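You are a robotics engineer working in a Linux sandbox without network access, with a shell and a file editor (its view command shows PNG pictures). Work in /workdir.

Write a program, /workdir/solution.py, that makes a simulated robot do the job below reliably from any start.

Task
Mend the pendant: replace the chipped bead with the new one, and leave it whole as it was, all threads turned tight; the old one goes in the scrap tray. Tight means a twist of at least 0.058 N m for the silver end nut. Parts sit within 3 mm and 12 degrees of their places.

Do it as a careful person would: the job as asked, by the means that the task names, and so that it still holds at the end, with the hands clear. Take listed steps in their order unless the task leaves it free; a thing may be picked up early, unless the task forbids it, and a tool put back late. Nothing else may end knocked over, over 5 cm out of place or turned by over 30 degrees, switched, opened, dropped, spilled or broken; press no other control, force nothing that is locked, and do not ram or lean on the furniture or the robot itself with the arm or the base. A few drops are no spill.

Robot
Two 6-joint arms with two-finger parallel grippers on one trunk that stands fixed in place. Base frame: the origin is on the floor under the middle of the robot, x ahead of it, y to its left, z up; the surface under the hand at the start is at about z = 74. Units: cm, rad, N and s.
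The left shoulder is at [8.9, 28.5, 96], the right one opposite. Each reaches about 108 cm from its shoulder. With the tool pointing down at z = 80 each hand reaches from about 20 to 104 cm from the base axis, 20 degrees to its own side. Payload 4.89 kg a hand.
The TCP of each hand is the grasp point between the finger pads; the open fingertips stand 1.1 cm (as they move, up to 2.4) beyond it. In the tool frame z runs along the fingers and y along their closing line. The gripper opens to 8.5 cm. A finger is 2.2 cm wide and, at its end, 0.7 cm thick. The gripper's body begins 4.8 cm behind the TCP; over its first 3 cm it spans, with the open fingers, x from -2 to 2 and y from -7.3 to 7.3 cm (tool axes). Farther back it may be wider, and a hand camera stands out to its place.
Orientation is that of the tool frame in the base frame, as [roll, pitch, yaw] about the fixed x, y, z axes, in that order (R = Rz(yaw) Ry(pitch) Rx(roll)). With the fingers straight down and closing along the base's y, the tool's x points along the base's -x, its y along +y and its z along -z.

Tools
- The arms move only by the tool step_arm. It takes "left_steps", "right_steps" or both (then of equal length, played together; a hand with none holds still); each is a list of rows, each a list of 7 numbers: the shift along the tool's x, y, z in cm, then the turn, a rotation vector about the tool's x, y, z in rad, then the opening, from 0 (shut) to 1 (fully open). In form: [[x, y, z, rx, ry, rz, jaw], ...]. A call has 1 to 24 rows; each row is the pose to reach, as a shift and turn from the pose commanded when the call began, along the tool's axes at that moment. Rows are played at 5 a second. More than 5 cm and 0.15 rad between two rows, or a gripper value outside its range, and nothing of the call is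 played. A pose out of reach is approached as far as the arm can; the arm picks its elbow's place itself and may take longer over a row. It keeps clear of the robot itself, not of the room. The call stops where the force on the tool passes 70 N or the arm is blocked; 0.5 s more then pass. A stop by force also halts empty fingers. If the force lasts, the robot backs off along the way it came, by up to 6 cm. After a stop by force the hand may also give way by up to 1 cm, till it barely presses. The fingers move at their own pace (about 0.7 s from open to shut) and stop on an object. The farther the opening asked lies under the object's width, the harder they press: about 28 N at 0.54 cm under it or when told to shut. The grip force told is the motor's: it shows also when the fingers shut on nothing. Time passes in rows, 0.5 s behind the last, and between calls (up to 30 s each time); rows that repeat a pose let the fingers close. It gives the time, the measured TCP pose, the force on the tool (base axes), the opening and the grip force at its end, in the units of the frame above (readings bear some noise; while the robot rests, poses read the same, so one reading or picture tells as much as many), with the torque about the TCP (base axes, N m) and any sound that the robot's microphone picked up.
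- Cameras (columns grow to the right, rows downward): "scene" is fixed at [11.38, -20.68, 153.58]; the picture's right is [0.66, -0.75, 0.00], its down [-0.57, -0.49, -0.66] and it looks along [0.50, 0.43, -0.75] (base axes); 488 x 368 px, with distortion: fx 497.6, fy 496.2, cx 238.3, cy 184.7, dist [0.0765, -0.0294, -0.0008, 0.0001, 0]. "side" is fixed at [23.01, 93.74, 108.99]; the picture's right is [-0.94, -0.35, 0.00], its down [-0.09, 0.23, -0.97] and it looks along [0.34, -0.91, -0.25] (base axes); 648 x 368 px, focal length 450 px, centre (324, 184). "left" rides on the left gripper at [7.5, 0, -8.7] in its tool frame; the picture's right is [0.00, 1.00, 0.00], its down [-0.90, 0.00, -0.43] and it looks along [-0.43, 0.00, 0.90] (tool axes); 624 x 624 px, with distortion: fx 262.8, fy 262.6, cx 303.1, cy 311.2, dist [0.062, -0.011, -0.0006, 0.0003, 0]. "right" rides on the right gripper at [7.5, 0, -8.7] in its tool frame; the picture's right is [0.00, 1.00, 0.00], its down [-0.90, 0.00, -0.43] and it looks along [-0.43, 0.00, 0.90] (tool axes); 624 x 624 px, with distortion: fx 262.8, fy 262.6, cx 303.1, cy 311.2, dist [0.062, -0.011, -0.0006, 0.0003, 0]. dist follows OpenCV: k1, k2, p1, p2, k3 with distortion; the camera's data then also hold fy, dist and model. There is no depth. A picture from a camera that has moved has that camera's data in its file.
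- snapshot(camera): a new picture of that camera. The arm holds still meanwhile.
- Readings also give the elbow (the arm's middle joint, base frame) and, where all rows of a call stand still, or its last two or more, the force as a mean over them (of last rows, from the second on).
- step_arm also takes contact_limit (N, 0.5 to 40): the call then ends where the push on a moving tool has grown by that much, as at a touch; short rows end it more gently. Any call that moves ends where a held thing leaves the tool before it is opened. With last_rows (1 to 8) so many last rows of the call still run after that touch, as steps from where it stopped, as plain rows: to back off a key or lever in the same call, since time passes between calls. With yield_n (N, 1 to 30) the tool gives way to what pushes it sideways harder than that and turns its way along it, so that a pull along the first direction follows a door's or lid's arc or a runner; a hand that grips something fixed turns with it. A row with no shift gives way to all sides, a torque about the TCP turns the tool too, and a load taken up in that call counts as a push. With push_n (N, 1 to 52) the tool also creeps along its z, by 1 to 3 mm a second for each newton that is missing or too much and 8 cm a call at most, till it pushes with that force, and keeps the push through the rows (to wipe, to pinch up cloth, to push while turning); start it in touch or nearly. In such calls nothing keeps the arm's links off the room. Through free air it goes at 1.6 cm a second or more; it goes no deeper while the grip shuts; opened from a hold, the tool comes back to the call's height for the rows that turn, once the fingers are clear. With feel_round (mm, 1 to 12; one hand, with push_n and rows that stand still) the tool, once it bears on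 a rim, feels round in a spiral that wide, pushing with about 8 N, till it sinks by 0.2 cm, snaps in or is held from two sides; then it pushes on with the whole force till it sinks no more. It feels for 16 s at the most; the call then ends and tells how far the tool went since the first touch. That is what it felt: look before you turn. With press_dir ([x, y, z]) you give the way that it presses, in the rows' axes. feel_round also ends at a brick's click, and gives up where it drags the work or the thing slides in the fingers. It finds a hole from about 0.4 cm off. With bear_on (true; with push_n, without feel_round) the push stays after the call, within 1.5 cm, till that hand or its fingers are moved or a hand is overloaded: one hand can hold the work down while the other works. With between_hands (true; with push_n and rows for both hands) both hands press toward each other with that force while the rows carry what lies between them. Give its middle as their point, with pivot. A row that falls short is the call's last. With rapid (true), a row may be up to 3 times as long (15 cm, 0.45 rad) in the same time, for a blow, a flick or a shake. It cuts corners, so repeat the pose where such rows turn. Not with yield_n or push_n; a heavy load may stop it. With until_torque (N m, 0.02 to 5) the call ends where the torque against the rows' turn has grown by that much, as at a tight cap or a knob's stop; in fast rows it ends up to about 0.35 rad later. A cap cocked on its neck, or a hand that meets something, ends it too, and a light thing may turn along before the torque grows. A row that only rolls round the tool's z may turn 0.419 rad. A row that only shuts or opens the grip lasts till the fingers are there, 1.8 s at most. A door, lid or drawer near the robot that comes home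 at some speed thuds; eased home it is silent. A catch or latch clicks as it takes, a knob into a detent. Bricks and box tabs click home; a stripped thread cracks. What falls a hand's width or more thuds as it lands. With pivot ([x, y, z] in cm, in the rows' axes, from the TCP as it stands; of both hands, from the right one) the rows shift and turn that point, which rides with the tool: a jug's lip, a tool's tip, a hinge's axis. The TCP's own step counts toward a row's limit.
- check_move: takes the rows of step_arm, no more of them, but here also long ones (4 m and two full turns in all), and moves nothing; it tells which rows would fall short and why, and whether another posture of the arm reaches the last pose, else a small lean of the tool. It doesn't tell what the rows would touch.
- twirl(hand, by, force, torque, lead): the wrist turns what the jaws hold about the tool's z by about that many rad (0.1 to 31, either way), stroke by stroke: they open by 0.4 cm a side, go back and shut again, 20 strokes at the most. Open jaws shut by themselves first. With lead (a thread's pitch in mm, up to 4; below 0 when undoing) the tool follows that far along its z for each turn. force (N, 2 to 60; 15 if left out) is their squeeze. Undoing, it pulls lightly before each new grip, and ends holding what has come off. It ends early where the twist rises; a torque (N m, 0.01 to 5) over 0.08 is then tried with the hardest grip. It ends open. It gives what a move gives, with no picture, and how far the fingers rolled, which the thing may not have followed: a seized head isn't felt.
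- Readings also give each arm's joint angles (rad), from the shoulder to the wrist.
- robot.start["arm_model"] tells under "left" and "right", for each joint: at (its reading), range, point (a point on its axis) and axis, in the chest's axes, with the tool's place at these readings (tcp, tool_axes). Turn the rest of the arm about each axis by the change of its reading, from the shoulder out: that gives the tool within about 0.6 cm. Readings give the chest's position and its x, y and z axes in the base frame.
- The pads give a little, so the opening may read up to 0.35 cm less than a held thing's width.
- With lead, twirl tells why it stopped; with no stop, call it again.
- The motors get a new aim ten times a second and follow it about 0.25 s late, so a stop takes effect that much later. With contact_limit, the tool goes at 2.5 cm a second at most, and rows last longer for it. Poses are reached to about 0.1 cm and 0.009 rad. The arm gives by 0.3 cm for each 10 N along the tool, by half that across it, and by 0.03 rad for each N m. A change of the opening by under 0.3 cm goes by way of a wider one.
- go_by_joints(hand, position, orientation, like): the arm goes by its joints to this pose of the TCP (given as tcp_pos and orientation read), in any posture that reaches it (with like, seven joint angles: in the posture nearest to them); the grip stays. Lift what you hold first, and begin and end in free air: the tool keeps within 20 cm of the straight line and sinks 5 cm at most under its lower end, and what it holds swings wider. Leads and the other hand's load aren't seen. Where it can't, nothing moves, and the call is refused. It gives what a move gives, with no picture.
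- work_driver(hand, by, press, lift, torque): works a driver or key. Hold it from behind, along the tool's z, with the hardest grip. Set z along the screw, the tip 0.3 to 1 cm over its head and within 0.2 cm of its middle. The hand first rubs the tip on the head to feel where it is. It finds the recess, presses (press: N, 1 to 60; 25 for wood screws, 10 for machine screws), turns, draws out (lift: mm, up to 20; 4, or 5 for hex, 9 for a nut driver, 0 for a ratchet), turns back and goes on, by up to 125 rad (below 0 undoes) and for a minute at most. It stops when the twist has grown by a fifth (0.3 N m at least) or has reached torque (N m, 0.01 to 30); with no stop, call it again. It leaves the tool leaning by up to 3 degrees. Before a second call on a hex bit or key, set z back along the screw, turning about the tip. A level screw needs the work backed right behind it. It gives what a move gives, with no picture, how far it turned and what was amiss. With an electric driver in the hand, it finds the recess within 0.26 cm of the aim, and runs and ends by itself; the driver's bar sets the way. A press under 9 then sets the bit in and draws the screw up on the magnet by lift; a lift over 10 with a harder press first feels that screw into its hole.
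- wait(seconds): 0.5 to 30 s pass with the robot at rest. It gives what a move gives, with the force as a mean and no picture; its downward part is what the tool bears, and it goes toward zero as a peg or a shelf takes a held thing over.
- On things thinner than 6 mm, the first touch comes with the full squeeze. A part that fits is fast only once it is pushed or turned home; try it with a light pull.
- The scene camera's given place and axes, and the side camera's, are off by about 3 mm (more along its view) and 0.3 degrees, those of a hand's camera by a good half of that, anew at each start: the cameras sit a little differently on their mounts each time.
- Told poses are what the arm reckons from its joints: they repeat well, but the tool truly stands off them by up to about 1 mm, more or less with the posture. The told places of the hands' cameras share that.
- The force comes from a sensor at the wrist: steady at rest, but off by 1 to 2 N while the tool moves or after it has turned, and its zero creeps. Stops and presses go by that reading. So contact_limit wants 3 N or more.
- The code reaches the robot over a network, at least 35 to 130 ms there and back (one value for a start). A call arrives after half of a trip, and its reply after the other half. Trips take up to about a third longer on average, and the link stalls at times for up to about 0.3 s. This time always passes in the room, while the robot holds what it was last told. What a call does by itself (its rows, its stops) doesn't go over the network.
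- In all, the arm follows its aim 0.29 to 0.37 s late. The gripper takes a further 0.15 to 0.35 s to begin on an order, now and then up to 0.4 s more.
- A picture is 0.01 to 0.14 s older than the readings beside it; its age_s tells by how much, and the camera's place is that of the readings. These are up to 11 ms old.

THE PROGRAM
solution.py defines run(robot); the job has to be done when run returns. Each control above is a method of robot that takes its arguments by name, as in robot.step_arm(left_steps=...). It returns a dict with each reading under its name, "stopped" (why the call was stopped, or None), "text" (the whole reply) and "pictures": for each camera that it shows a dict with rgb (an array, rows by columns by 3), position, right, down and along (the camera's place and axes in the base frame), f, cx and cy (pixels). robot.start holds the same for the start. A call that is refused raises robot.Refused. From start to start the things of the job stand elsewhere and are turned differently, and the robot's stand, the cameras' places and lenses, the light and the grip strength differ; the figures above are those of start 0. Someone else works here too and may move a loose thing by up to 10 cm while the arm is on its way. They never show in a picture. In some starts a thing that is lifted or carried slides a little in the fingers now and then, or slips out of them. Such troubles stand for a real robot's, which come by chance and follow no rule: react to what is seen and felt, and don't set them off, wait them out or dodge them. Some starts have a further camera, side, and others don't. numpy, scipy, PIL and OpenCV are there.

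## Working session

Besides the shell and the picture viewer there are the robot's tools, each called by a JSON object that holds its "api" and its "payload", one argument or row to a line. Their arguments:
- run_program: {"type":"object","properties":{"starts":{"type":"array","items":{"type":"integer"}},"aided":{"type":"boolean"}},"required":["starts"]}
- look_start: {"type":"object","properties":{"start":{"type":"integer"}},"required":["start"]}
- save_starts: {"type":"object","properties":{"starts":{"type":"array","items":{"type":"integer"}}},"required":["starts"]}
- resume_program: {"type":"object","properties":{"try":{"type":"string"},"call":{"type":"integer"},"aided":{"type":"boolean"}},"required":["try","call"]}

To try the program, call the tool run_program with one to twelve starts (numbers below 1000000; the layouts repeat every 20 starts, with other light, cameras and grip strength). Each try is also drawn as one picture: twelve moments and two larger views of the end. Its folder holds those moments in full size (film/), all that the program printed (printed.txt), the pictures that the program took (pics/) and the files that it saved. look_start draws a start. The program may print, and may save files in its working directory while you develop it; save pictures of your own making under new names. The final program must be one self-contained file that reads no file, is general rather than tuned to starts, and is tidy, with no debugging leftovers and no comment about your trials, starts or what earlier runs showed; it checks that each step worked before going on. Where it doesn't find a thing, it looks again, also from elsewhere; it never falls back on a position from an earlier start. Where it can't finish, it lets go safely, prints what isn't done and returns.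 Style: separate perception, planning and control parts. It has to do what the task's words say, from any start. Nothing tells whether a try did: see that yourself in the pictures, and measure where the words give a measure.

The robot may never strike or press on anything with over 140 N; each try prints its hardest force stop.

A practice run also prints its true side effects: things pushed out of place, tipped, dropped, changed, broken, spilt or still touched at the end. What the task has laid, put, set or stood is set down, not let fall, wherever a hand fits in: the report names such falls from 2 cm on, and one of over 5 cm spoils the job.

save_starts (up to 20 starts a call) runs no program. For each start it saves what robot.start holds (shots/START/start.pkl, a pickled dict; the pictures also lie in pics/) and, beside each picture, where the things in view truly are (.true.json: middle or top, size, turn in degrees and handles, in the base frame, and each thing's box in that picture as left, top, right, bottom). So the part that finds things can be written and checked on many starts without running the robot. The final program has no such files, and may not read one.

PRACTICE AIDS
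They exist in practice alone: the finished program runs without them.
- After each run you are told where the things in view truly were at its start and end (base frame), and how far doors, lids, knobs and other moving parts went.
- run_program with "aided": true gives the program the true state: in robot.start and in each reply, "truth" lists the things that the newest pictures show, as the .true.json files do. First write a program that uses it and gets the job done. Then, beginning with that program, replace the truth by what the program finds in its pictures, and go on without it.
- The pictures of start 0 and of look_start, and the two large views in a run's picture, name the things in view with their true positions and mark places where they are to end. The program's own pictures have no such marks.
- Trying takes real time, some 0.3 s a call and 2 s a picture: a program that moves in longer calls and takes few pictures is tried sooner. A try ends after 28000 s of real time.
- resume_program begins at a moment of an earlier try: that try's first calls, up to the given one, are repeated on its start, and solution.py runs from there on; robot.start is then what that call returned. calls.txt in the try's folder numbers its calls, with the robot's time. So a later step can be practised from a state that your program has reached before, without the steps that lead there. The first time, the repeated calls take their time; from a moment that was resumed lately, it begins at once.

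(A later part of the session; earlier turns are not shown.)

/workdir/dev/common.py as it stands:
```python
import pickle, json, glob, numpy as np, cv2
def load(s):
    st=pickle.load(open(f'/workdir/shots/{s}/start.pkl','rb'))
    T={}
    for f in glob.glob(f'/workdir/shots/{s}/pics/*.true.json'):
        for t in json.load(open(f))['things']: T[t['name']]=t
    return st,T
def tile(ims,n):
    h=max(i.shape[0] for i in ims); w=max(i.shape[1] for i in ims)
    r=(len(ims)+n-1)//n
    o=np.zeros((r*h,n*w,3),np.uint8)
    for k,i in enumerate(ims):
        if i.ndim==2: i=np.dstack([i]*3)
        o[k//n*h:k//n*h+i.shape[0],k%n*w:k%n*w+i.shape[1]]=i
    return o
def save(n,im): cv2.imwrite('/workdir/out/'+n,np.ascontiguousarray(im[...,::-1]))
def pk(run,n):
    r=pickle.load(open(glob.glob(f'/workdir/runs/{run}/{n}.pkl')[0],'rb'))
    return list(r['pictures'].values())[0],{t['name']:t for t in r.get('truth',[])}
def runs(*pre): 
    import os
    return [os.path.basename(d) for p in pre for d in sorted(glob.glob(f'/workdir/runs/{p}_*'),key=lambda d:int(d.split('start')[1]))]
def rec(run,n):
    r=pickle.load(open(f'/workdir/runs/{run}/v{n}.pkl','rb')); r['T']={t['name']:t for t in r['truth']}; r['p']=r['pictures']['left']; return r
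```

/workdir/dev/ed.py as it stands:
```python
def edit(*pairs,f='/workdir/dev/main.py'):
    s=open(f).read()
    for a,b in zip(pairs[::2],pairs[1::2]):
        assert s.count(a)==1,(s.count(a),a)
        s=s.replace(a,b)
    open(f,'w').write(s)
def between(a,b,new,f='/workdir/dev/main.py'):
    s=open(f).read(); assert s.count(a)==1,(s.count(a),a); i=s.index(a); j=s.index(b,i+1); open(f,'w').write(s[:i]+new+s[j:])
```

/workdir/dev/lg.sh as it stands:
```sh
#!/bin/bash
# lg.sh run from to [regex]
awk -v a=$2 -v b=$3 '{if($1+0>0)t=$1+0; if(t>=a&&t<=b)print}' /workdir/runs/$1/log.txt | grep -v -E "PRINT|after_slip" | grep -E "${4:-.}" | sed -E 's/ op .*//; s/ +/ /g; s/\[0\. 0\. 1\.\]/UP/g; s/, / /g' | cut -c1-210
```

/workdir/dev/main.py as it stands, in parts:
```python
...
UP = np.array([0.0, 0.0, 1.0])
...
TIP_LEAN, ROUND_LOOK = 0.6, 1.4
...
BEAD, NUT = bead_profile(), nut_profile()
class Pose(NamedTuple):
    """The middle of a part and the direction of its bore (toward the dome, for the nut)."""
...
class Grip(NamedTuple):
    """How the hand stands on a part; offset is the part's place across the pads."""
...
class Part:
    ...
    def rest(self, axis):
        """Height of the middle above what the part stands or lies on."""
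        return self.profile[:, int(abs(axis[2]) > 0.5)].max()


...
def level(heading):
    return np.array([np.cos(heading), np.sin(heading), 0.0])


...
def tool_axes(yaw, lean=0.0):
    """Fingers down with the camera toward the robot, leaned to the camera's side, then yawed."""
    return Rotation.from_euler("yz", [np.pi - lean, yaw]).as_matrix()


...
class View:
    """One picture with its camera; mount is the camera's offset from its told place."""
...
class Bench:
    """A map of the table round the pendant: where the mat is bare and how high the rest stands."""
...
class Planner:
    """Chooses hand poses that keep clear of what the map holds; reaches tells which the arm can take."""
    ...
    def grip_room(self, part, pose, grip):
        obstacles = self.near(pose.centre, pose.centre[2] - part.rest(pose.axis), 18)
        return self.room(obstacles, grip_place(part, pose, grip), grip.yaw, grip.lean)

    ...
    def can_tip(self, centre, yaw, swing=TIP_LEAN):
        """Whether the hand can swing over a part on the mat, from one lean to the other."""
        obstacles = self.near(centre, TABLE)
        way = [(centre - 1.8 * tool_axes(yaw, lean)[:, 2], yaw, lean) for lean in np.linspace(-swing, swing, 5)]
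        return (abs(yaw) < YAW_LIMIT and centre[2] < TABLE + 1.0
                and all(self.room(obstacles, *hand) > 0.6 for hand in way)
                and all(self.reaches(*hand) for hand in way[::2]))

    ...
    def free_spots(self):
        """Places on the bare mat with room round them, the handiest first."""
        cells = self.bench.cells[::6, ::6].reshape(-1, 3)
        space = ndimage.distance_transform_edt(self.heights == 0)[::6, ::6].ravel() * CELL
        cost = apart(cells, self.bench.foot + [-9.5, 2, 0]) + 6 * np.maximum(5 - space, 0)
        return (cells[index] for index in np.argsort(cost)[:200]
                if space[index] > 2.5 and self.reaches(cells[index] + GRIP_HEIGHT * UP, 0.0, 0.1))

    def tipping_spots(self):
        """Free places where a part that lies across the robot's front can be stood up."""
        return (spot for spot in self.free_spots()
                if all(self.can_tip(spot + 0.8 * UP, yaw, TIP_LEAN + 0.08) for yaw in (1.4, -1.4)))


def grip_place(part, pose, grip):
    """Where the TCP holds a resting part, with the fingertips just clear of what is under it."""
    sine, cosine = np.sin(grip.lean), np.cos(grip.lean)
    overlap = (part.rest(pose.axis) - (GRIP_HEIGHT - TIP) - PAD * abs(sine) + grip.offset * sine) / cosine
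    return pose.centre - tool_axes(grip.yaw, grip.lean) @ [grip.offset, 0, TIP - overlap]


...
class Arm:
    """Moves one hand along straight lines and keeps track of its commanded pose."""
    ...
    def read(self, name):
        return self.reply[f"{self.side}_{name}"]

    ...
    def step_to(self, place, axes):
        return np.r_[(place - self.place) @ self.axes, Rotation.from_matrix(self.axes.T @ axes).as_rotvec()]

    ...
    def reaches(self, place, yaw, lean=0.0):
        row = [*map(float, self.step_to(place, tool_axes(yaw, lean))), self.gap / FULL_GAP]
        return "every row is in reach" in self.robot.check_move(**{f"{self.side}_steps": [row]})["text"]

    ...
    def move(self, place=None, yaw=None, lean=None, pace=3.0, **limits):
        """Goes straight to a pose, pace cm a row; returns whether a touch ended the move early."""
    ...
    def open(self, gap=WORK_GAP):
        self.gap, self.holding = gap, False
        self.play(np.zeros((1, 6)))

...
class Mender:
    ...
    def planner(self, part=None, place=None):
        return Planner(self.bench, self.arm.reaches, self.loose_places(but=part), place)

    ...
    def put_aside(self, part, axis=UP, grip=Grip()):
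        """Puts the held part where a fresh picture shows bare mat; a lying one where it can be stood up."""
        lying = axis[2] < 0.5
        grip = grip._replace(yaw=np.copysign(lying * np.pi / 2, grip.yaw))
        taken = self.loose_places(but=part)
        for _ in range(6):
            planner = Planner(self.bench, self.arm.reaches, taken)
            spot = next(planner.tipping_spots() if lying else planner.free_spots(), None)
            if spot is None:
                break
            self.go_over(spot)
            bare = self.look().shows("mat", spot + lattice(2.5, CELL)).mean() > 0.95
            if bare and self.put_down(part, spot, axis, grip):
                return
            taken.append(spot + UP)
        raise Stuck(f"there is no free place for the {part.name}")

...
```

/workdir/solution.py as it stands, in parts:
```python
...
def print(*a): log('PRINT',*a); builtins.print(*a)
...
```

{"api": "run_program", "payload": {
  "starts": [62,64,66,71,73,77],
  "aided": true
}}

```text
start 62: the program ran to its end; ended at 322 s after 188 calls; force stops 0; side effects: barp blue is still touched; picture: runs/026_start62/film.png
truly, at the start (base frame, cm): red bead middle [41.0, 21.0, 78.5], turned -90.0 degrees; orange bead middle [41.0, 21.0, 79.8], turned -90.0 degrees; green bead middle [41.0, 21.0, 81.1], turned -90.0 degrees; new bead middle [48.2, 16.9, 74.6], turned 81.0 degrees; purple bead middle [41.0, 21.0, 83.7], turned -90.0 degrees; silver end nut middle [41.0, 21.0, 85.2], turned -90.0 degrees; chipped bead middle [41.0, 21.0, 82.4], turned -90.0 degrees; barp scrap top [40.0, 2.0, 74.4], turned -90.0 degrees; bead board middle [40.0, 38.0, 75.0], turned -90.0 degrees; red carnelian stone middle [43.0, 72.0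, 74.8], turned -90.0 degrees; purple amethyst stone middle [35.0, 72.0, 74.7], turned -90.0 degrees; pendant bar middle [41.0, 21.0, 80.5], turned -90.0 degrees; leaflet middle [62.8, 16.0, 87.3], turned -91.0 degrees; scrap tray middle [40.0, 2.0, 75.1], turned -90.0 degrees; green malachite stone middle [37.0, 78.0, 74.6], turned -90.0 degrees; teal turquoise stone middle [49.0, 78.0, 74.7], turned -90.0 degrees
truly, at the end (base frame, cm): red bead middle [41.0, 21.0, 78.5], turned -90.0 degrees; orange bead middle [41.0, 21.0, 79.8], turned -90.0 degrees; green bead middle [41.0, 21.0, 81.1], turned -90.0 degrees; new bead middle [30.9, 23.0, 86.3], turned -36.0 degrees; purple bead middle [41.0, 21.0, 83.7], turned -90.0 degrees; silver end nut middle [41.0, 21.0, 85.2], turned -90.0 degrees; chipped bead middle [41.0, 21.0, 82.4], turned -90.0 degrees; barp scrap top [40.0, 2.0, 74.4], turned -90.0 degrees; bead board middle [40.0, 38.0, 75.0], turned -90.0 degrees; scrap tray middle [40.0, 2.0, 75.1], turned -90.0 degrees; leaflet middle [62.8, 16.0, 87.3], turned -91.0 degrees
new bead
ok stand ok side Stuck('the arm did not get to where it was sent')

start 64: the program ran to its end; ended at 646 s after 387 calls; force stops 0; side effects: none; picture: runs/026_start64/film.png
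truly, at the start (base frame, cm): red bead middle [46.0, 1.0, 78.5], turned -90.0 degrees; orange bead middle [46.0, 1.0, 79.8], turned -90.0 degrees; green bead middle [46.0, 1.0, 81.1], turned -90.0 degrees; new bead middle [51.8, 11.3, 74.6], turned 2.0 degrees; purple bead middle [46.0, 1.0, 83.7], turned -90.0 degrees; silver end nut middle [46.0, 1.0, 85.2], turned -90.0 degrees; chipped bead middle [46.0, 1.0, 82.4], turned -90.0 degrees; barp scrap top [51.4, -7.3, 74.4], turned 17.0 degrees; bead board middle [45.0, 18.0, 75.0], turned -90.0 degrees; scrap tray middle [51.4, -7.3, 75.1], turned 17.0 degrees; leaflet middle [76.2, 0.2, 87.3], turned -110.0 degrees; red carnelian stone middle [48.0, 52.0, 74.8], turned -90.0 degrees
truly, at the end (base frame, cm): red bead middle [46.0, 1.0, 78.5], turned -90.0 degrees; orange bead middle [46.0, 1.0, 79.8], turned -90.0 degrees; green bead middle [46.0, 1.0, 81.1], turned -90.0 degrees; new bead middle [36.1, 3.0, 74.6], turned -108.0 degrees; purple bead middle [46.0, 1.0, 83.7], turned -90.0 degrees; silver end nut middle [46.0, 1.0, 85.2], turned -90.0 degrees; chipped bead middle [46.0, 1.0, 82.4], turned -90.0 degrees; barp scrap top [51.4, -7.3, 74.4], turned 17.0 degrees; bead board middle [45.0, 18.0, 75.0], turned -90.0 degrees; scrap tray middle [51.4, -7.3, 75.1], turned 17.0 degrees; leaflet middle [76.2, 0.2, 87.3], turned -110.0 degrees
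new bead
ok side ok front ok board ok byboard The new bead is not in the fingers; looking for it.
ok stand ok

start 66: the program ran to its end; ended at 718 s after 467 calls; force stops 0; side effects: none; picture: runs/026_start66/film.png
truly, at the start (base frame, cm): red bead middle [51.0, 21.0, 78.5], turned -90.0 degrees; orange bead middle [51.0, 21.0, 79.8], turned -90.0 degrees; green bead middle [51.0, 21.0, 81.1], turned -90.0 degrees; new bead middle [51.8, 13.0, 74.6], turned 119.0 degrees; purple bead middle [51.0, 21.0, 83.7], turned -90.0 degrees; silver end nut middle [51.0, 21.0, 85.2], turned -90.0 degrees; chipped bead middle [51.0, 21.0, 82.4], turned -90.0 degrees; barp scrap top [50.0, 2.0, 74.4], turned -90.0 degrees; scrap tray middle [50.0, 2.0, 75.1], turned -90.0 degrees; bead board middle [50.0, 38.0, 75.0], turned -90.0 degrees; leaflet middle [66.9, 31.9, 87.3], turned -90.0 degrees; purple amethyst stone middle [45.0, 72.0, 74.7], turned -90.0 degrees; red carnelian stone middle [53.0, 72.0, 74.8], turned -90.0 degrees; green malachite stone middle [47.0, 78.0, 74.6], turned -90.0 degrees; teal turquoise stone middle [59.0, 78.0, 74.7], turned -90.0 degrees
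truly, at the end (base frame, cm): 
new bead
ok board ok front ok stand ok side ok byboard ok

start 71: the program ran to its end; ended at 700 s after 398 calls; force stops 0; side effects: none; picture: runs/026_start71/film.png
truly, at the start (base frame, cm): red bead middle [46.0, 11.0, 78.5], turned -90.0 degrees; orange bead middle [46.0, 11.0, 79.8], turned -90.0 degrees; green bead middle [46.0, 11.0, 81.1], turned -90.0 degrees; new bead middle [50.6, 28.5, 74.6], turned 158.0 degrees; purple bead middle [46.0, 11.0, 83.7], turned -90.0 degrees; silver end nut middle [46.0, 11.0, 85.2], turned -90.0 degrees; chipped bead middle [46.0, 11.0, 82.4], turned -90.0 degrees; barp scrap top [45.4, 1.1, 74.4], turned -19.0 degrees; leaflet middle [63.1, 6.5, 87.3], turned -90.0 degrees; pendant bar middle [46.0, 11.0, 80.5], turned -90.0 degrees; scrap tray middle [45.4, 1.1, 75.1], turned -19.0 degrees; ring mandrel middle [85.0, 50.0, 82.6], turned -90.0 degrees; red carnelian stone middle [48.0, 62.0, 74.8], turned -90.0 degrees; bead board middle [45.0, 28.0, 75.0], turned -90.0 degrees; teal turquoise stone middle [54.0, 68.0, 74.7], turned -90.0 degrees; purple amethyst stone middle [40.0, 62.0, 74.7], turned -90.0 degrees
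truly, at the end (base frame, cm): red bead middle [46.0, 11.0, 78.5], turned -88.0 degrees; orange bead middle [46.0, 11.0, 79.8], turned -88.0 degrees; green bead middle [46.0, 11.0, 81.1], turned -87.0 degrees; new bead middle [50.6, 28.5, 74.6], turned 158.0 degrees; purple bead middle [46.0, 11.0, 83.7], turned -87.0 degrees; silver end nut middle [52.0, 3.8, 74.7], turned -72.0 degrees; chipped bead middle [46.0, 11.0, 82.4], turned -87.0 degrees; barp scrap top [45.4, 1.1, 74.4], turned -19.0 degrees; scrap tray middle [45.4, 1.1, 75.1], turned -19.0 degrees; pendant bar middle [46.0, 11.0, 80.5], turned -88.0 degrees; leaflet middle [63.1, 6.5, 87.3], turned -90.0 degrees; bead board middle [45.0, 28.0, 75.0], turned -90.0 degrees; silver wire spool middle [87.0, -20.0, 75.3], turned 90.0 degrees
end nut
ok side ok byboard ok front Stuck('the end nut cannot be picked up')

start 73: the program ran to its end; ended at 670 s after 393 calls; force stops 0; side effects: none; picture: runs/026_start73/film.png
truly, at the start (base frame, cm): red bead middle [46.0, 6.0, 78.5], turned -90.0 degrees; orange bead middle [46.0, 6.0, 79.8], turned -90.0 degrees; green bead middle [46.0, 6.0, 81.1], turned -90.0 degrees; new bead middle [35.9, 27.3, 74.6], turned 31.0 degrees; purple bead middle [46.0, 6.0, 83.7], turned -90.0 degrees; silver end nut middle [46.0, 6.0, 85.2], turned -90.0 degrees; chipped bead middle [46.0, 6.0, 82.4], turned -90.0 degrees; barp scrap top [45.0, -13.0, 74.4], turned -90.0 degrees; leaflet middle [66.9, 8.5, 87.3], turned -103.0 degrees; bead board middle [45.0, 23.0, 75.0], turned -90.0 degrees; scrap tray middle [45.0, -13.0, 75.1], turned -90.0 degrees; silver wire spool middle [87.0, -25.0, 75.3], turned 90.0 degrees; pendant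 bar middle [46.0, 6.0, 80.5], turned -90.0 degrees; ring mandrel middle [85.0, 45.0, 82.6], turned -90.0 degrees; red carnelian stone middle [48.0, 57.0, 74.8], turned -90.0 degrees; purple amethyst stone middle [40.0, 57.0, 74.7], turned -90.0 degrees
truly, at the end (base frame, cm): red bead middle [46.0, 6.0, 78.5], turned -90.0 degrees; orange bead middle [46.0, 6.0, 79.8], turned -90.0 degrees; green bead middle [46.0, 6.0, 81.1], turned -90.0 degrees; new bead middle [36.0, 8.0, 74.6], turned -71.0 degrees; purple bead middle [46.0, 6.0, 83.7], turned -90.0 degrees; silver end nut middle [46.0, 6.0, 85.2], turned -90.0 degrees; chipped bead middle [46.0, 6.0, 82.4], turned -90.0 degrees; barp scrap top [45.0, -13.0, 74.4], turned -90.0 degrees; bead board middle [45.0, 22.5, 75.0], turned -90.0 degrees; scrap tray middle [45.0, -13.0, 75.1], turned -90.0 degrees; leaflet middle [66.9, 8.5, 87.3], turned -103.0 degrees
new bead
ok side ok front ok stand ok board ok byboard ok

start 77: the program ran to its end; ended at 963 s after 582 calls; force stops 0; side effects: none; picture: runs/026_start77/film.png
truly, at the start (base frame, cm): red bead middle [51.0, 16.0, 78.5], turned -90.0 degrees; orange bead middle [51.0, 16.0, 79.8], turned -90.0 degrees; green bead middle [51.0, 16.0, 81.1], turned -90.0 degrees; new bead middle [57.9, 38.9, 74.6], turned 71.0 degrees; purple bead middle [51.0, 16.0, 83.7], turned -90.0 degrees; silver end nut middle [51.0, 16.0, 85.2], turned -90.0 degrees; chipped bead middle [51.0, 16.0, 82.4], turned -90.0 degrees; barp scrap top [50.0, -3.0, 74.4], turned -90.0 degrees; scrap tray middle [50.0, -3.0, 75.1], turned -90.0 degrees; leaflet middle [68.7, 11.7, 87.3], turned -88.0 degrees; bead board middle [50.0,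 33.0, 75.0], turned -90.0 degrees; red carnelian stone middle [53.0, 67.0, 74.8], turned -90.0 degrees; purple amethyst stone middle [45.0, 67.0, 74.7], turned -90.0 degrees
truly, at the end (base frame, cm): red bead middle [51.0, 16.0, 78.5], turned -88.0 degrees; orange bead middle [51.0, 16.0, 79.8], turned -88.0 degrees; green bead middle [51.0, 16.0, 81.1], turned -87.0 degrees; new bead middle [57.9, 38.9, 74.6], turned 71.0 degrees; purple bead middle [51.0, 16.0, 83.7], turned -87.0 degrees; silver end nut middle [41.1, 18.1, 74.8], turned -70.0 degrees; chipped bead middle [51.0, 16.0, 82.4], turned -87.0 degrees; barp scrap top [50.0, -3.0, 74.4], turned -90.0 degrees; bead board middle [50.0, 33.0, 75.0], turned -90.0 degrees; scrap tray middle [50.0, -3.0, 75.1], turned -90.0 degrees; leaflet middle [68.7, 11.7, 87.3], turned -88.0 degrees
end nut
ok side ok front ok stand ok corner ok byboard ok board ok
```

```bash
cd /workdir/dev && tail -32 ../runs/026_start62/log.txt | cut -c1-260 | grep -v '~~\|\^^'; tail -6 ../runs/026_start62/calls.txt | cut -c1-300; ./lg.sh 026_start71 370 900 'HELD|SPOT|slide_in|grasp|fit_part|REJ|stand_up|put_down|likely|TOUCH|NOTE' | sed -E 's/<end nut //' | cut -c1-190 | head -20
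```

```text
  306 feel ( [58.81 41.13 76.76] 0.30) -> False @ [58.82, 41.18, 76.74] op 3.04 0.0
 309 grasp ( <new bead ([59.3, 40.3, 74.7], 0, -92.0)> (-1.00 0.40 0)) -> True @ [58.81, 41.17, 76.74] op 1.73 25.1
 322 put_down ( <new bead ([30.9, 23.0, 86.3], 2, -36.0)> [31.08 23.07 74.  ] [0. 0. 1.] (-0.00 0.40 0)) -> EXC Stuck('the arm did not get to where it was sent') @ [30.18, 23.11, 88.18] op 1.73 24.2
 Traceback (most recent call last):
  File "solution.py", line 1266, in run
    M.persist(lambda p:M.fetch(p),n); log('HELD',tru(n)); builtins.print('ok',end=' ')
  File "solution.py", line 747, in persist
    if action(part):
  File "solution.py", line 1266, in <lambda>
    M.persist(lambda p:M.fetch(p),n); log('HELD',tru(n)); builtins.print('ok',end=' ')
  File "solution.py", line 918, in fetch
    self.put_aside(part, part.pose.axis, grip)
  File "solution.py", line 1014, in put_aside
    if bare and self.put_down(part, spot, axis, grip):
  File "solution.py", line 1202, in g
    try: r=f(*a,**k)
  File "solution.py", line 970, in put_down
    if not self.lower(place + 0.8 * UP):
  File "solution.py", line 778, in lower
    return self.arm.move(place, pace=0.5, contact_limit=TOUCH + 2)
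  File "solution.py", line 685, in move
    raise Stuck("the arm did not get to where it was sent")
<run_path>.Stuck: the arm did not get to where it was sent

183 311.6 s step_arm
184 317.0 s step_arm
185 317.1 s snapshot
186 319.0 s step_arm
187 320.0 s step_arm
188 321.6 s step_arm
 376 grasp ( ([40.7 26.4 74.9] 1 -71.0)> (0.00 0 0)) -> True @ [40.88 26.42 76.5]
 HELD ([40.7 26.4 74.9] 1 -71.0)
 TOUCH 388.6 [51.39 3.0 78.66] [0.1 -0.5 0.3]
 SPOT front ([52.0 3.8 74.7] 90 -72.0)
 411 likely_places ( ([52.0 3.8 74.7] 90 -72.0)> (V36 V37 V38 V39)) -> ([52.33 3.45 74.8 ] [48.33 11.2 75.8 ] [ 53.58 -11.05 74.8 ] [76.08 29.95 74.8 ] [53.58 -8.3 74.8 ]) @ [50.09 2.71 103.
 422 fit_part ((V40 V41) ([52.0 3.8 74.7] 90 -72.0)> [52.33 3.45 74.8 ] [74. 74.4 75.2]) -> (0.82 ([51.8 3.7 74.74] [-1. 0. 0.])) @ [52.36 3.44 89.57]
 434 grasp ( ([52.0 3.8 74.7] 90 -72.0)> (0.00 0 0)) -> False @ [51.8 3.74 78.67]
 444 fit_part ((V43 V44) ([52.0 3.8 74.7] 90 -72.0)> [51.8 3.72 74.74] [74. 74.4 75.2]) -> (0.83 ([51.83 3.7 74.74] [-1. 0. 0.])) @ [51.84 3.69 89.57]
 456 grasp ( ([52.0 3.8 74.7] 90 -72.0)> (0.00 0.20 0.50)) -> False @ [51.44 3.76 78.85]
 466 fit_part ((V46 V47) ([52.0 3.8 74.7] 90 -72.0)> [51.81 3.74 74.74] [74. 74.4 75.2]) -> (0.83 ([51.81 3.71 74.74] [-1. 0. 0.])) @ [51.87 3.75 89.52]
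 484 fit_part ((V49 V50) ([52.0 3.8 74.7] 90 -72.0)> [51.83 3.75 74.74] [74. 74.4 75.2]) -> (0.83 ([51.83 3.7 74.74] [-0.99 -0.13 0. ])) @ [51.86 3.75 89.5]
 502 fit_part ((V52 V53) ([52.0 3.8 74.7] 90 -72.0)> [51.85 3.72 74.74] [74. 74.4 75.2]) -> (0.82 ([51.82 3.7 74.74] [-0.99 -0.13 0. ])) @ [51.82 3.71 89.61]
 521 fit_part ((V55 V56) ([52.0 3.8 74.7] 90 -72.0)> [51.82 3.72 74.74] [74. 74.4 75.2]) -> (0.82 ([51.82 3.67 74.74] [-0.99 -0.13 0. ])) @ [51.84 3.65 89.56]
 540 fit_part ((V58 V59) ([52.0 3.8 74.7] 90 -72.0)> [51.84 3.71 74.74] [74. 74.4 75.2]) -> (0.82 ([51.82 3.68 74.74] [-0.99 -0.13 0. ])) @ [51.86 3.68 89.47]
 558 fit_part ((V61 V62) ([52.0 3.8 74.7] 90 -72.0)> [51.82 3.72 74.74] [74. 74.4 75.2]) -> (0.82 ([51.84 3.7 74.74] [-0.99 -0.13 0. ])) @ [51.81 3.76 89.58]
 578 fit_part ((V64 V65) ([52.0 3.8 74.7] 90 -72.0)> [51.84 3.72 74.74] [74. 74.4 75.2]) -> (0.83 ([51.84 3.69 74.74] [-0.99 -0.13 0. ])) @ [51.85 3.73 89.55]
 596 fit_part ((V67 V68) ([52.0 3.8 74.7] 90 -72.0)> [51.82 3.73 74.74] [74. 74.4 75.2]) -> (0.82 ([51.82 3.73 74.74] [-0.99 0.13 0. ])) @ [51.83 3.68 89.58]
 615 fit_part ((V70 V71) ([52.0 3.8 74.7] 90 -72.0)> [51.82 3.77 74.74] [74. 74.4 75.2]) -> (0.82 ([51.82 3.7 74.74] [-0.99 -0.13 0. ])) @ [51.82 3.78 89.51]
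 634 fit_part ((V73 V74) ([52.0 3.8 74.7] 90 -72.0)> [51.84 3.72 74.74] [74. 74.4 75.2]) -> (0.83 ([51.82 3.72 74.74] [-1. 0. 0.])) @ [51.84 3.72 89.5]
 653 fit_part ((V76 V77) ([52.0 3.8 74.7] 90 -72.0)> [51.86 3.74 74.74] [74. 74.4 75.2]) -> (0.83 ([51.81 3.69 74.74] [-0.99 -0.13 0. ])) @ [51.9 3.73 89.53]
```

```bash
cd /workdir/dev && cat main.py > ../solution.py && cat >> ../solution.py <<'E'

def run(robot):
    A=Arm(robot,'left'); A.gap=0
    def chk(p,y,l):
        row=[*map(float,A.step_to(np.array(p,float),tool_axes(y,l))),0.]
        return robot.check_move(left_steps=[row])['text'][:200]
    for z in (89.5,85,80,76.7): print(z,chk([30.2,23.1,z],0,.4))
    for y,l in ((0,0),(0,.2),(0,.4),(0,-.4),(1.57,.4),(-1.57,.4),(1.57,-.4),(-1.57,-.4)):
        print(y,l,[next((x for x in range(16,50,2) if A.reaches(np.array([x,23.,z]),y,l)),None) for z in (104,89.5,83,76.7)])
    for g,k in (([30.2,23.1,89.5],{}),([30.2,23.1,78],dict(pace=.5,contact_limit=6))):
        try: A.move(g,0,.4,**k)
        except Stuck as e: print(e)
        print(A.reply['stopped'],A.reply['text'][:900])
E
```

```text
(no output)
```

{"api": "resume_program", "payload": {
  "try": "026_start62",
  "call": 185,
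  "aided": true
}}

```text
start 62: the program ran to its end; ended at 336 s after 135 calls; force stops 0; side effects: barp blue is still touched; picture: runs/027_start62/film.png
truly, at the start (base frame, cm): red bead middle [41.0, 21.0, 78.5], turned -90.0 degrees; orange bead middle [41.0, 21.0, 79.8], turned -90.0 degrees; green bead middle [41.0, 21.0, 81.1], turned -90.0 degrees; new bead middle [48.2, 16.9, 74.6], turned 81.0 degrees; purple bead middle [41.0, 21.0, 83.7], turned -90.0 degrees; silver end nut middle [41.0, 21.0, 85.2], turned -90.0 degrees; chipped bead middle [41.0, 21.0, 82.4], turned -90.0 degrees; barp scrap top [40.0, 2.0, 74.4], turned -90.0 degrees; bead board middle [40.0, 38.0, 75.0], turned -90.0 degrees; red carnelian stone middle [43.0, 72.0, 74.8], turned -90.0 degrees; purple amethyst stone middle [35.0, 72.0, 74.7], turned -90.0 degrees; pendant bar middle [41.0, 21.0, 80.5], turned -90.0 degrees; leaflet middle [62.8, 16.0, 87.3], turned -91.0 degrees; scrap tray middle [40.0, 2.0, 75.1], turned -90.0 degrees; green malachite stone middle [37.0, 78.0, 74.6], turned -90.0 degrees; teal turquoise stone middle [49.0, 78.0, 74.7], turned -90.0 degrees
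truly, at the end (base frame, cm): red bead middle [41.0, 21.0, 78.5], turned -90.0 degrees; orange bead middle [41.0, 21.0, 79.8], turned -90.0 degrees; green bead middle [41.0, 21.0, 81.1], turned -90.0 degrees; new bead middle [31.0, 23.0, 86.4], turned -36.0 degrees; purple bead middle [41.0, 21.0, 83.7], turned -90.0 degrees; silver end nut middle [41.0, 21.0, 85.2], turned -90.0 degrees; chipped bead middle [41.0, 21.0, 82.4], turned -90.0 degrees; barp scrap top [40.0, 2.0, 74.4], turned -90.0 degrees; bead board middle [40.0, 38.0, 75.0], turned -90.0 degrees; scrap tray middle [40.0, 2.0, 75.1], turned -90.0 degrees; leaflet middle [62.8, 16.0, 87.3], turned -91.0 degrees
89.5 every row is in reach
85 left hand would fall short: row 1 (row 1: the arm would meet the robot's body; short by 1.0 cm and 0.07 rad; no clear posture reaches the last pose from here; it does with the tool turned by [0.0, 0.2
80 left hand would fall short: row 1 (row 1: the arm would meet the robot's body; short by 3.4 cm and 0.122 rad; another posture of the arm reaches the last pose)
76.7 left hand would fall short: row 1 (row 1: the arm would meet the robot's body; short by 5.2 cm and 0.157 rad; another posture of the arm reaches the last pose)
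0 0 [16, 16, 22, 26]
0 0.2 [16, 18, 28, 32]
0 0.4 [16, 28, 34, 36]
0 -0.4 [16, 16, 16, 20]
1.57 0.4 [16, 16, 16, 22]
-1.57 0.4 [18, 24, 30, 34]
1.57 -0.4 [18, 24, 30, 32]
-1.57 -0.4 [16, 16, 16, 22]
None time: 334.8
left_tcp_pos: [30.24, 23.09, 89.47]
left_orientation: [3.141, 0.403, 3.141]
left_force: [-1.7, -0.2, 1.0]
left_ft_torque: [0.01, -0.24, -0.05]
left_opening: 1.73
left_finger_force: 25.6
left_joint angles: [0.316, -0.45, 0.0, 2.756, 2.691, 1.693, 0.291]
left_elbow: [-11.79, 47.09, 134.29]
right_tcp_pos: [39.96, -47.98, 111.97]
right_orientation: [-3.142, 0.0, -3.141]
right_force: [0.3, 0.1, -0.4]
right_ft_torque: [0.0, 0.03, -0.01]
right_opening: 8.51
right_finger_force: 0.0
right_joint angles: [-0.574, -0.422, 0.0, 1.957, 1.536, 1.571, -0.574]
right_elbow: [-8.3, -31.99, 134.79]
left joints allow a turn about the tool's z of: [3.316, -2.618]
chest position: [-0.0, -0.0, 96.0]
chest axes: [[1.0, 0.0, 0.0], [0.0, 1.0, 0.0], [0.0, 0.0, 1.0]]
the arm did not get to where it was sent
None time: 336.4
left_tcp_pos: [30.24, 23.09, 88.28]
left_orientation: [3.14, 0.403, 3.14]
left_force: [-0.1, 0.2, 0.3]
left_ft_torque: [-0.01, 0.0, -0.01]
left_opening: 1.73
left_finger_force: 25.1
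left_joint angles: [0.316, -0.394, 0.0, 2.777, 2.766, 1.693, 0.291]
left_elbow: [-9.8, 46.39, 135.2]
left hand out of reach, approached as far as the arm can: row 4 (row 4: the arm would meet the robot's body; short by 0.7 cm and 0.0 rad)
right_tcp_pos: [39.96, -47.99, 111.98]
right_orientation: [-3.142, 0.0, -3.141]
right_force: [0.1, 0.0, -0.2]
right_ft_torque: [0.02, 0.01, -0.01]
right_opening: 8.51
right_finger_force: 0.0
right_joint angles: [-0.574, -0.422, 0.0, 1.958, 1.536, 1.571, -0.574]
right_elbow: [-8.3, -31.99, 134.79]
left joints allow a turn about the tool's z of: [3.316, -2.618]
chest position: [-0.0, -0.0, 96.0]
chest axes: [[1.0, 0.0, 0.0], [0.0, 1.0, 0.0], [0.0, 0.0, 1.0]]
```

```bash
cd /workdir/dev && python3 - <<'E'
from ed import *
between('''    def tipping_spots(self):''','''

def grip_place''','''    def parking_spot(self, part, axis, grip):
        """A free place that suits the grip and, for a part lying across the robot's front, standing it up."""
        def suits(spot):
            pose = Pose(spot + part.rest(axis) * UP, axis)
            return (self.grip_room(part, pose, grip) > 0.6
                    and self.reaches(grip_place(part, pose, grip) - [1, 0, 1], grip.yaw, grip.lean)
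                    and (axis[2] > 0.5 or all(self.can_tip(pose.centre, yaw, TIP_LEAN + 0.08) for yaw in (1.4, -1.4))))

        return next(filter(suits, self.free_spots()), None)
''')
edit('''            planner = Planner(self.bench, self.arm.reaches, taken)
            spot = next(planner.tipping_spots() if lying else planner.free_spots(), None)
''','''            spot = Planner(self.bench, self.arm.reaches, taken).parking_spot(part, axis, grip)
''','''np.argsort(cost)[:200]''','''np.argsort(cost)[:300]''')
E
cat > u13.py <<'E'
from common import *
from main import *
import time,sys
np.set_printoptions(precision=1,suppress=True)
def bench(r):
    y=rec(r,8); V=[View(rec(r,n)['p'],y['mount']) for n in (1,2,3,4)]; return Bench(V,y['foot']),y
new=Part('n','blue',BEAD)
def reaches(p,yaw,lean=0): 
    w=p-25*tool_axes(yaw,lean)[:,2]; return w[0]>26 and p[0]>26+8*abs(lean)
for r in runs('020','026','022'):
    B,y=bench(r); c=np.array(y['T']['new bead']['centre']); out=[]
    t=time.time(); loose=[c]
    for ax,g in ((UP,Grip()),(UP,Grip()),(UP,Grip(0,.4)),(UP,Grip(0,-.4)),(level(0),Grip(1.57,.4)),(level(0),Grip(-1.57,0))):
        s=Planner(B,reaches,loose).parking_spot(new,ax,g); out.append(None if s is None else (s-B.foot)[:2])
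        if len(loose)<3: loose.append(s+.7*UP)
    print(r[9:],B.foot[:2],*out,'%.1fs'%(time.time()-t))
E
python3 u13.py
```

```text
24 [46.   1.1] [-10.   2.] [-10.  -4.] [-7.   6.5] [-10.   8.] [-10.   8.] [-10.   8.] 0.7s
26 [50.9 20.9] [-10.   2.] [-10.  -4.] [-10.   8.] [-10.   8.] [-10.   8.] [-10.   8.] 0.7s
27 [41. 11.] [-10.   2.] [-10.   8.] [-2.5 -8.5] [-10.   -8.5] [-8.5 20. ] [-8.5 20. ] 5.1s
29 [41.1 11. ] [-10.    3.5] [-11.5  -4. ] [-2.5 -8.5] [-10.    9.5] [-8.5 23. ] [-8.5 23. ] 5.8s
30 [50.9  1.1] [-13.   2.] [-8.5  6.5] [-11.5  -4. ] [-14.5   8. ] [-11.5  -4. ] [-11.5  -4. ] 0.6s
31 [45.9 10.9] [-10.   2.] [-10.   8.] [-5.5  5. ] [-16.   2.] [-13.  -4.] [-13.  -4.] 1.3s
32 [51.  16.1] [-10.   2.] [-10.  -4.] [-5.5 -8.5] [-16.   2.] [-10. -10.] [-10. -10.] 2.6s
34 [40.9 11. ] [-10.   2.] [-10.   8.] [ -2.5 -10. ] [-10.   -8.5] None None 5.7s
35 [46.  6.] [-10.   2.] [-10.   8.] [-7. -4.] [-16.   2.] [-11.5  -4. ] [-11.5  -4. ] 0.5s
40 [51. 16.] [-10.   2.] [-10.   8.] [-13.  -4.] [-16.   2.] [-11.5  14. ] [-11.5  14. ] 2.8s
62 [41.1 21.1] [-10.   2.] [-10.  -4.] [6.5 9.5] [-10.   8.] [-8.5 20. ] [-8.5 20. ] 4.0s
64 [45.9  1. ] [-10.   2.] [-10.   8.] [-7. -4.] [-16.   2.] [-11.5  -4. ] [-11.5  -4. ] 0.7s
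66 [51.1 21. ] [-10.   2.] [-10.   8.] [-10.  -4.] [-16.   2.] [-11.5  -4. ] [-11.5  -4. ] 0.7s
71 [46.1 11. ] [-10.   2.] [-10.  -4.] [-7.   6.5] [-10.   8.] [-10.   8.] [-10.   8.] 0.7s
73 [46.  6.] [-10.   2.] [-10.  -4.] [-7.   6.5] [-10.   8.] [-13.   8.] [-13.   8.] 1.4s
77 [50.9 16. ] [-10.   2.] [-10.  -4.] [-10.   8.] [-10.   8.] [-10.   8.] [-10.   8.] 0.6s
40 [51. 16.] [-10.   2.] [-10.   8.] [-13.  -4.] [-16.   2.] [-11.5  14. ] [-11.5  14. ] 3.6s
42 [40.9 21. ] [-10.   2.] [-10.  -4.] [-2.5 -8.5] [-10.   8.] [-8.5 20. ] [-8.5 20. ] 4.3s
44 [46.  1.] [-10.   2.] [-10.  -4.] [-7.   6.5] [-10.   8.] [-10.   8.] [-10.   8.] 0.5s
46 [51. 21.] [-10.   2.] [-10.  -4.] [-10.   8.] [-10.   8.] [-10.   8.] [-10.   8.] 0.4s
48 [40.9  6. ] [-10.   2.] [-10.   8.] [6.5 9.5] [-10.   -8.5] [-8.5 27.5] [-8.5 27.5] 5.4s
51 [46. 11.] [-10.   2.] [-10.   8.] [-7.  -2.5] [-16.   2.] [-13.  -4.] [-13.  -4.] 1.3s
53 [46.1  6. ] [-10.   2.] [-10.  -4.] [-7.   6.5] [-10.   8.] [-10.   8.] [-10.   8.] 0.5s
```

```bash
cd /workdir/dev && sed -i 's/np.argsort(cost)\[:300\]/np.argsort(cost)[:600]/' main.py && awk 'length>118{print FILENAME": "FNR": "length}' main.py; python3 -m pyflakes main.py 2>&1 | head; python3 - <<'E'
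import ast,re
s=open('main.py').read(); t=ast.parse(s)
names=[n.name for n in ast.walk(t) if isinstance(n,(ast.FunctionDef,ast.ClassDef))]+[x.id for n in t.body if isinstance(n,ast.Assign) for x in ast.walk(n.targets[0]) if isinstance(x,ast.Name)]
print([n for n in names if len(re.findall(r'\b'+n+r'\b',s))<2])
for f in ast.walk(t):
    if isinstance(f,ast.FunctionDef):
        st={x.id for x in ast.walk(f) if isinstance(x,ast.Name) and isinstance(x.ctx,ast.Store)}|{a.arg for a in f.args.args}
        ld={x.id for x in ast.walk(f) if isinstance(x,ast.Name) and isinstance(x.ctx,ast.Load)}
        u=st-ld-{'_'}
        if u: print(f.name,u)
E
grep -n "#" main.py | grep -v "====\|----"; cp main.py ../solution.py
```

```text
main.py: 582: 119
python3.13: No module named pyflakes
['run']
16:# Geometry of the work and of the hand
30:TIGHT_TORQUES = (0.1, 0.1, 0.085, 0.075)  # the lower ones are for fingers too weak for the first
123:# Perception
128:HUES = {  # hue and its tolerance in degrees, least saturation
162:        # A blue bead looks purple where it mirrors the red tray.
482:# Planning
485:HAND_BOXES = np.array([  # low and high corner in tool axes: pads, fingers, knuckles, links, body, wrist, camera
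595:# Control
658:            # Drawing the reckoned pose toward the readings averages out the error that a stop leaves.
1106:        # A slide along the fingers looks the same as one across them, so only half is trusted.
```

```bash
cd /workdir/dev && python3 - <<'E'
from ed import *
edit('''            return (self.grip_room(part, pose, grip) > 0.6
                    and self.reaches(grip_place(part, pose, grip) - [1, 0, 1], grip.yaw, grip.lean)
                    and (axis[2] > 0.5 or all(self.can_tip(pose.centre, yaw, TIP_LEAN + 0.08) for yaw in (1.4, -1.4))))
''','''            tipping_yaws = (1.4, -1.4) if axis[2] < 0.5 else ()
            return (self.grip_room(part, pose, grip) > 0.6
                    and self.reaches(grip_place(part, pose, grip) - [1, 0, 1], grip.yaw, grip.lean)
                    and all(self.can_tip(pose.centre, yaw, TIP_LEAN + 0.08) for yaw in tipping_yaws))
''')
E
python3 u13.py | head -8; cp main.py ../solution.py; cp main.py main_v6.py
```

```text
24 [46.   1.1] [-10.   2.] [-10.  -4.] [-7.   6.5] [-10.   8.] [-10.   8.] [-10.   8.] 0.7s
26 [50.9 20.9] [-10.   2.] [-10.  -4.] [-10.   8.] [-10.   8.] [-10.   8.] [-10.   8.] 0.6s
27 [41. 11.] [-10.   2.] [-10.   8.] [-2.5 -8.5] [-10.   -8.5] [-8.5 20. ] [-8.5 20. ] 4.8s
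29 [41.1 11. ] [-10.    3.5] [-11.5  -4. ] [-2.5 -8.5] [-10.    9.5] [-8.5 23. ] [-8.5 23. ] 5.9s
30 [50.9  1.1] [-13.   2.] [-8.5  6.5] [-11.5  -4. ] [-14.5   8. ] [-11.5  -4. ] [-11.5  -4. ] 0.7s
31 [45.9 10.9] [-10.   2.] [-10.   8.] [-5.5  5. ] [-16.   2.] [-13.  -4.] [-13.  -4.] 1.4s
32 [51.  16.1] [-10.   2.] [-10.  -4.] [-5.5 -8.5] [-16.   2.] [-10. -10.] [-10. -10.] 2.7s
34 [40.9 11. ] [-10.   2.] [-10.   8.] [ -2.5 -10. ] [-10.   -8.5] [-8.5 30.5] [-8.5 30.5] 7.7s
```

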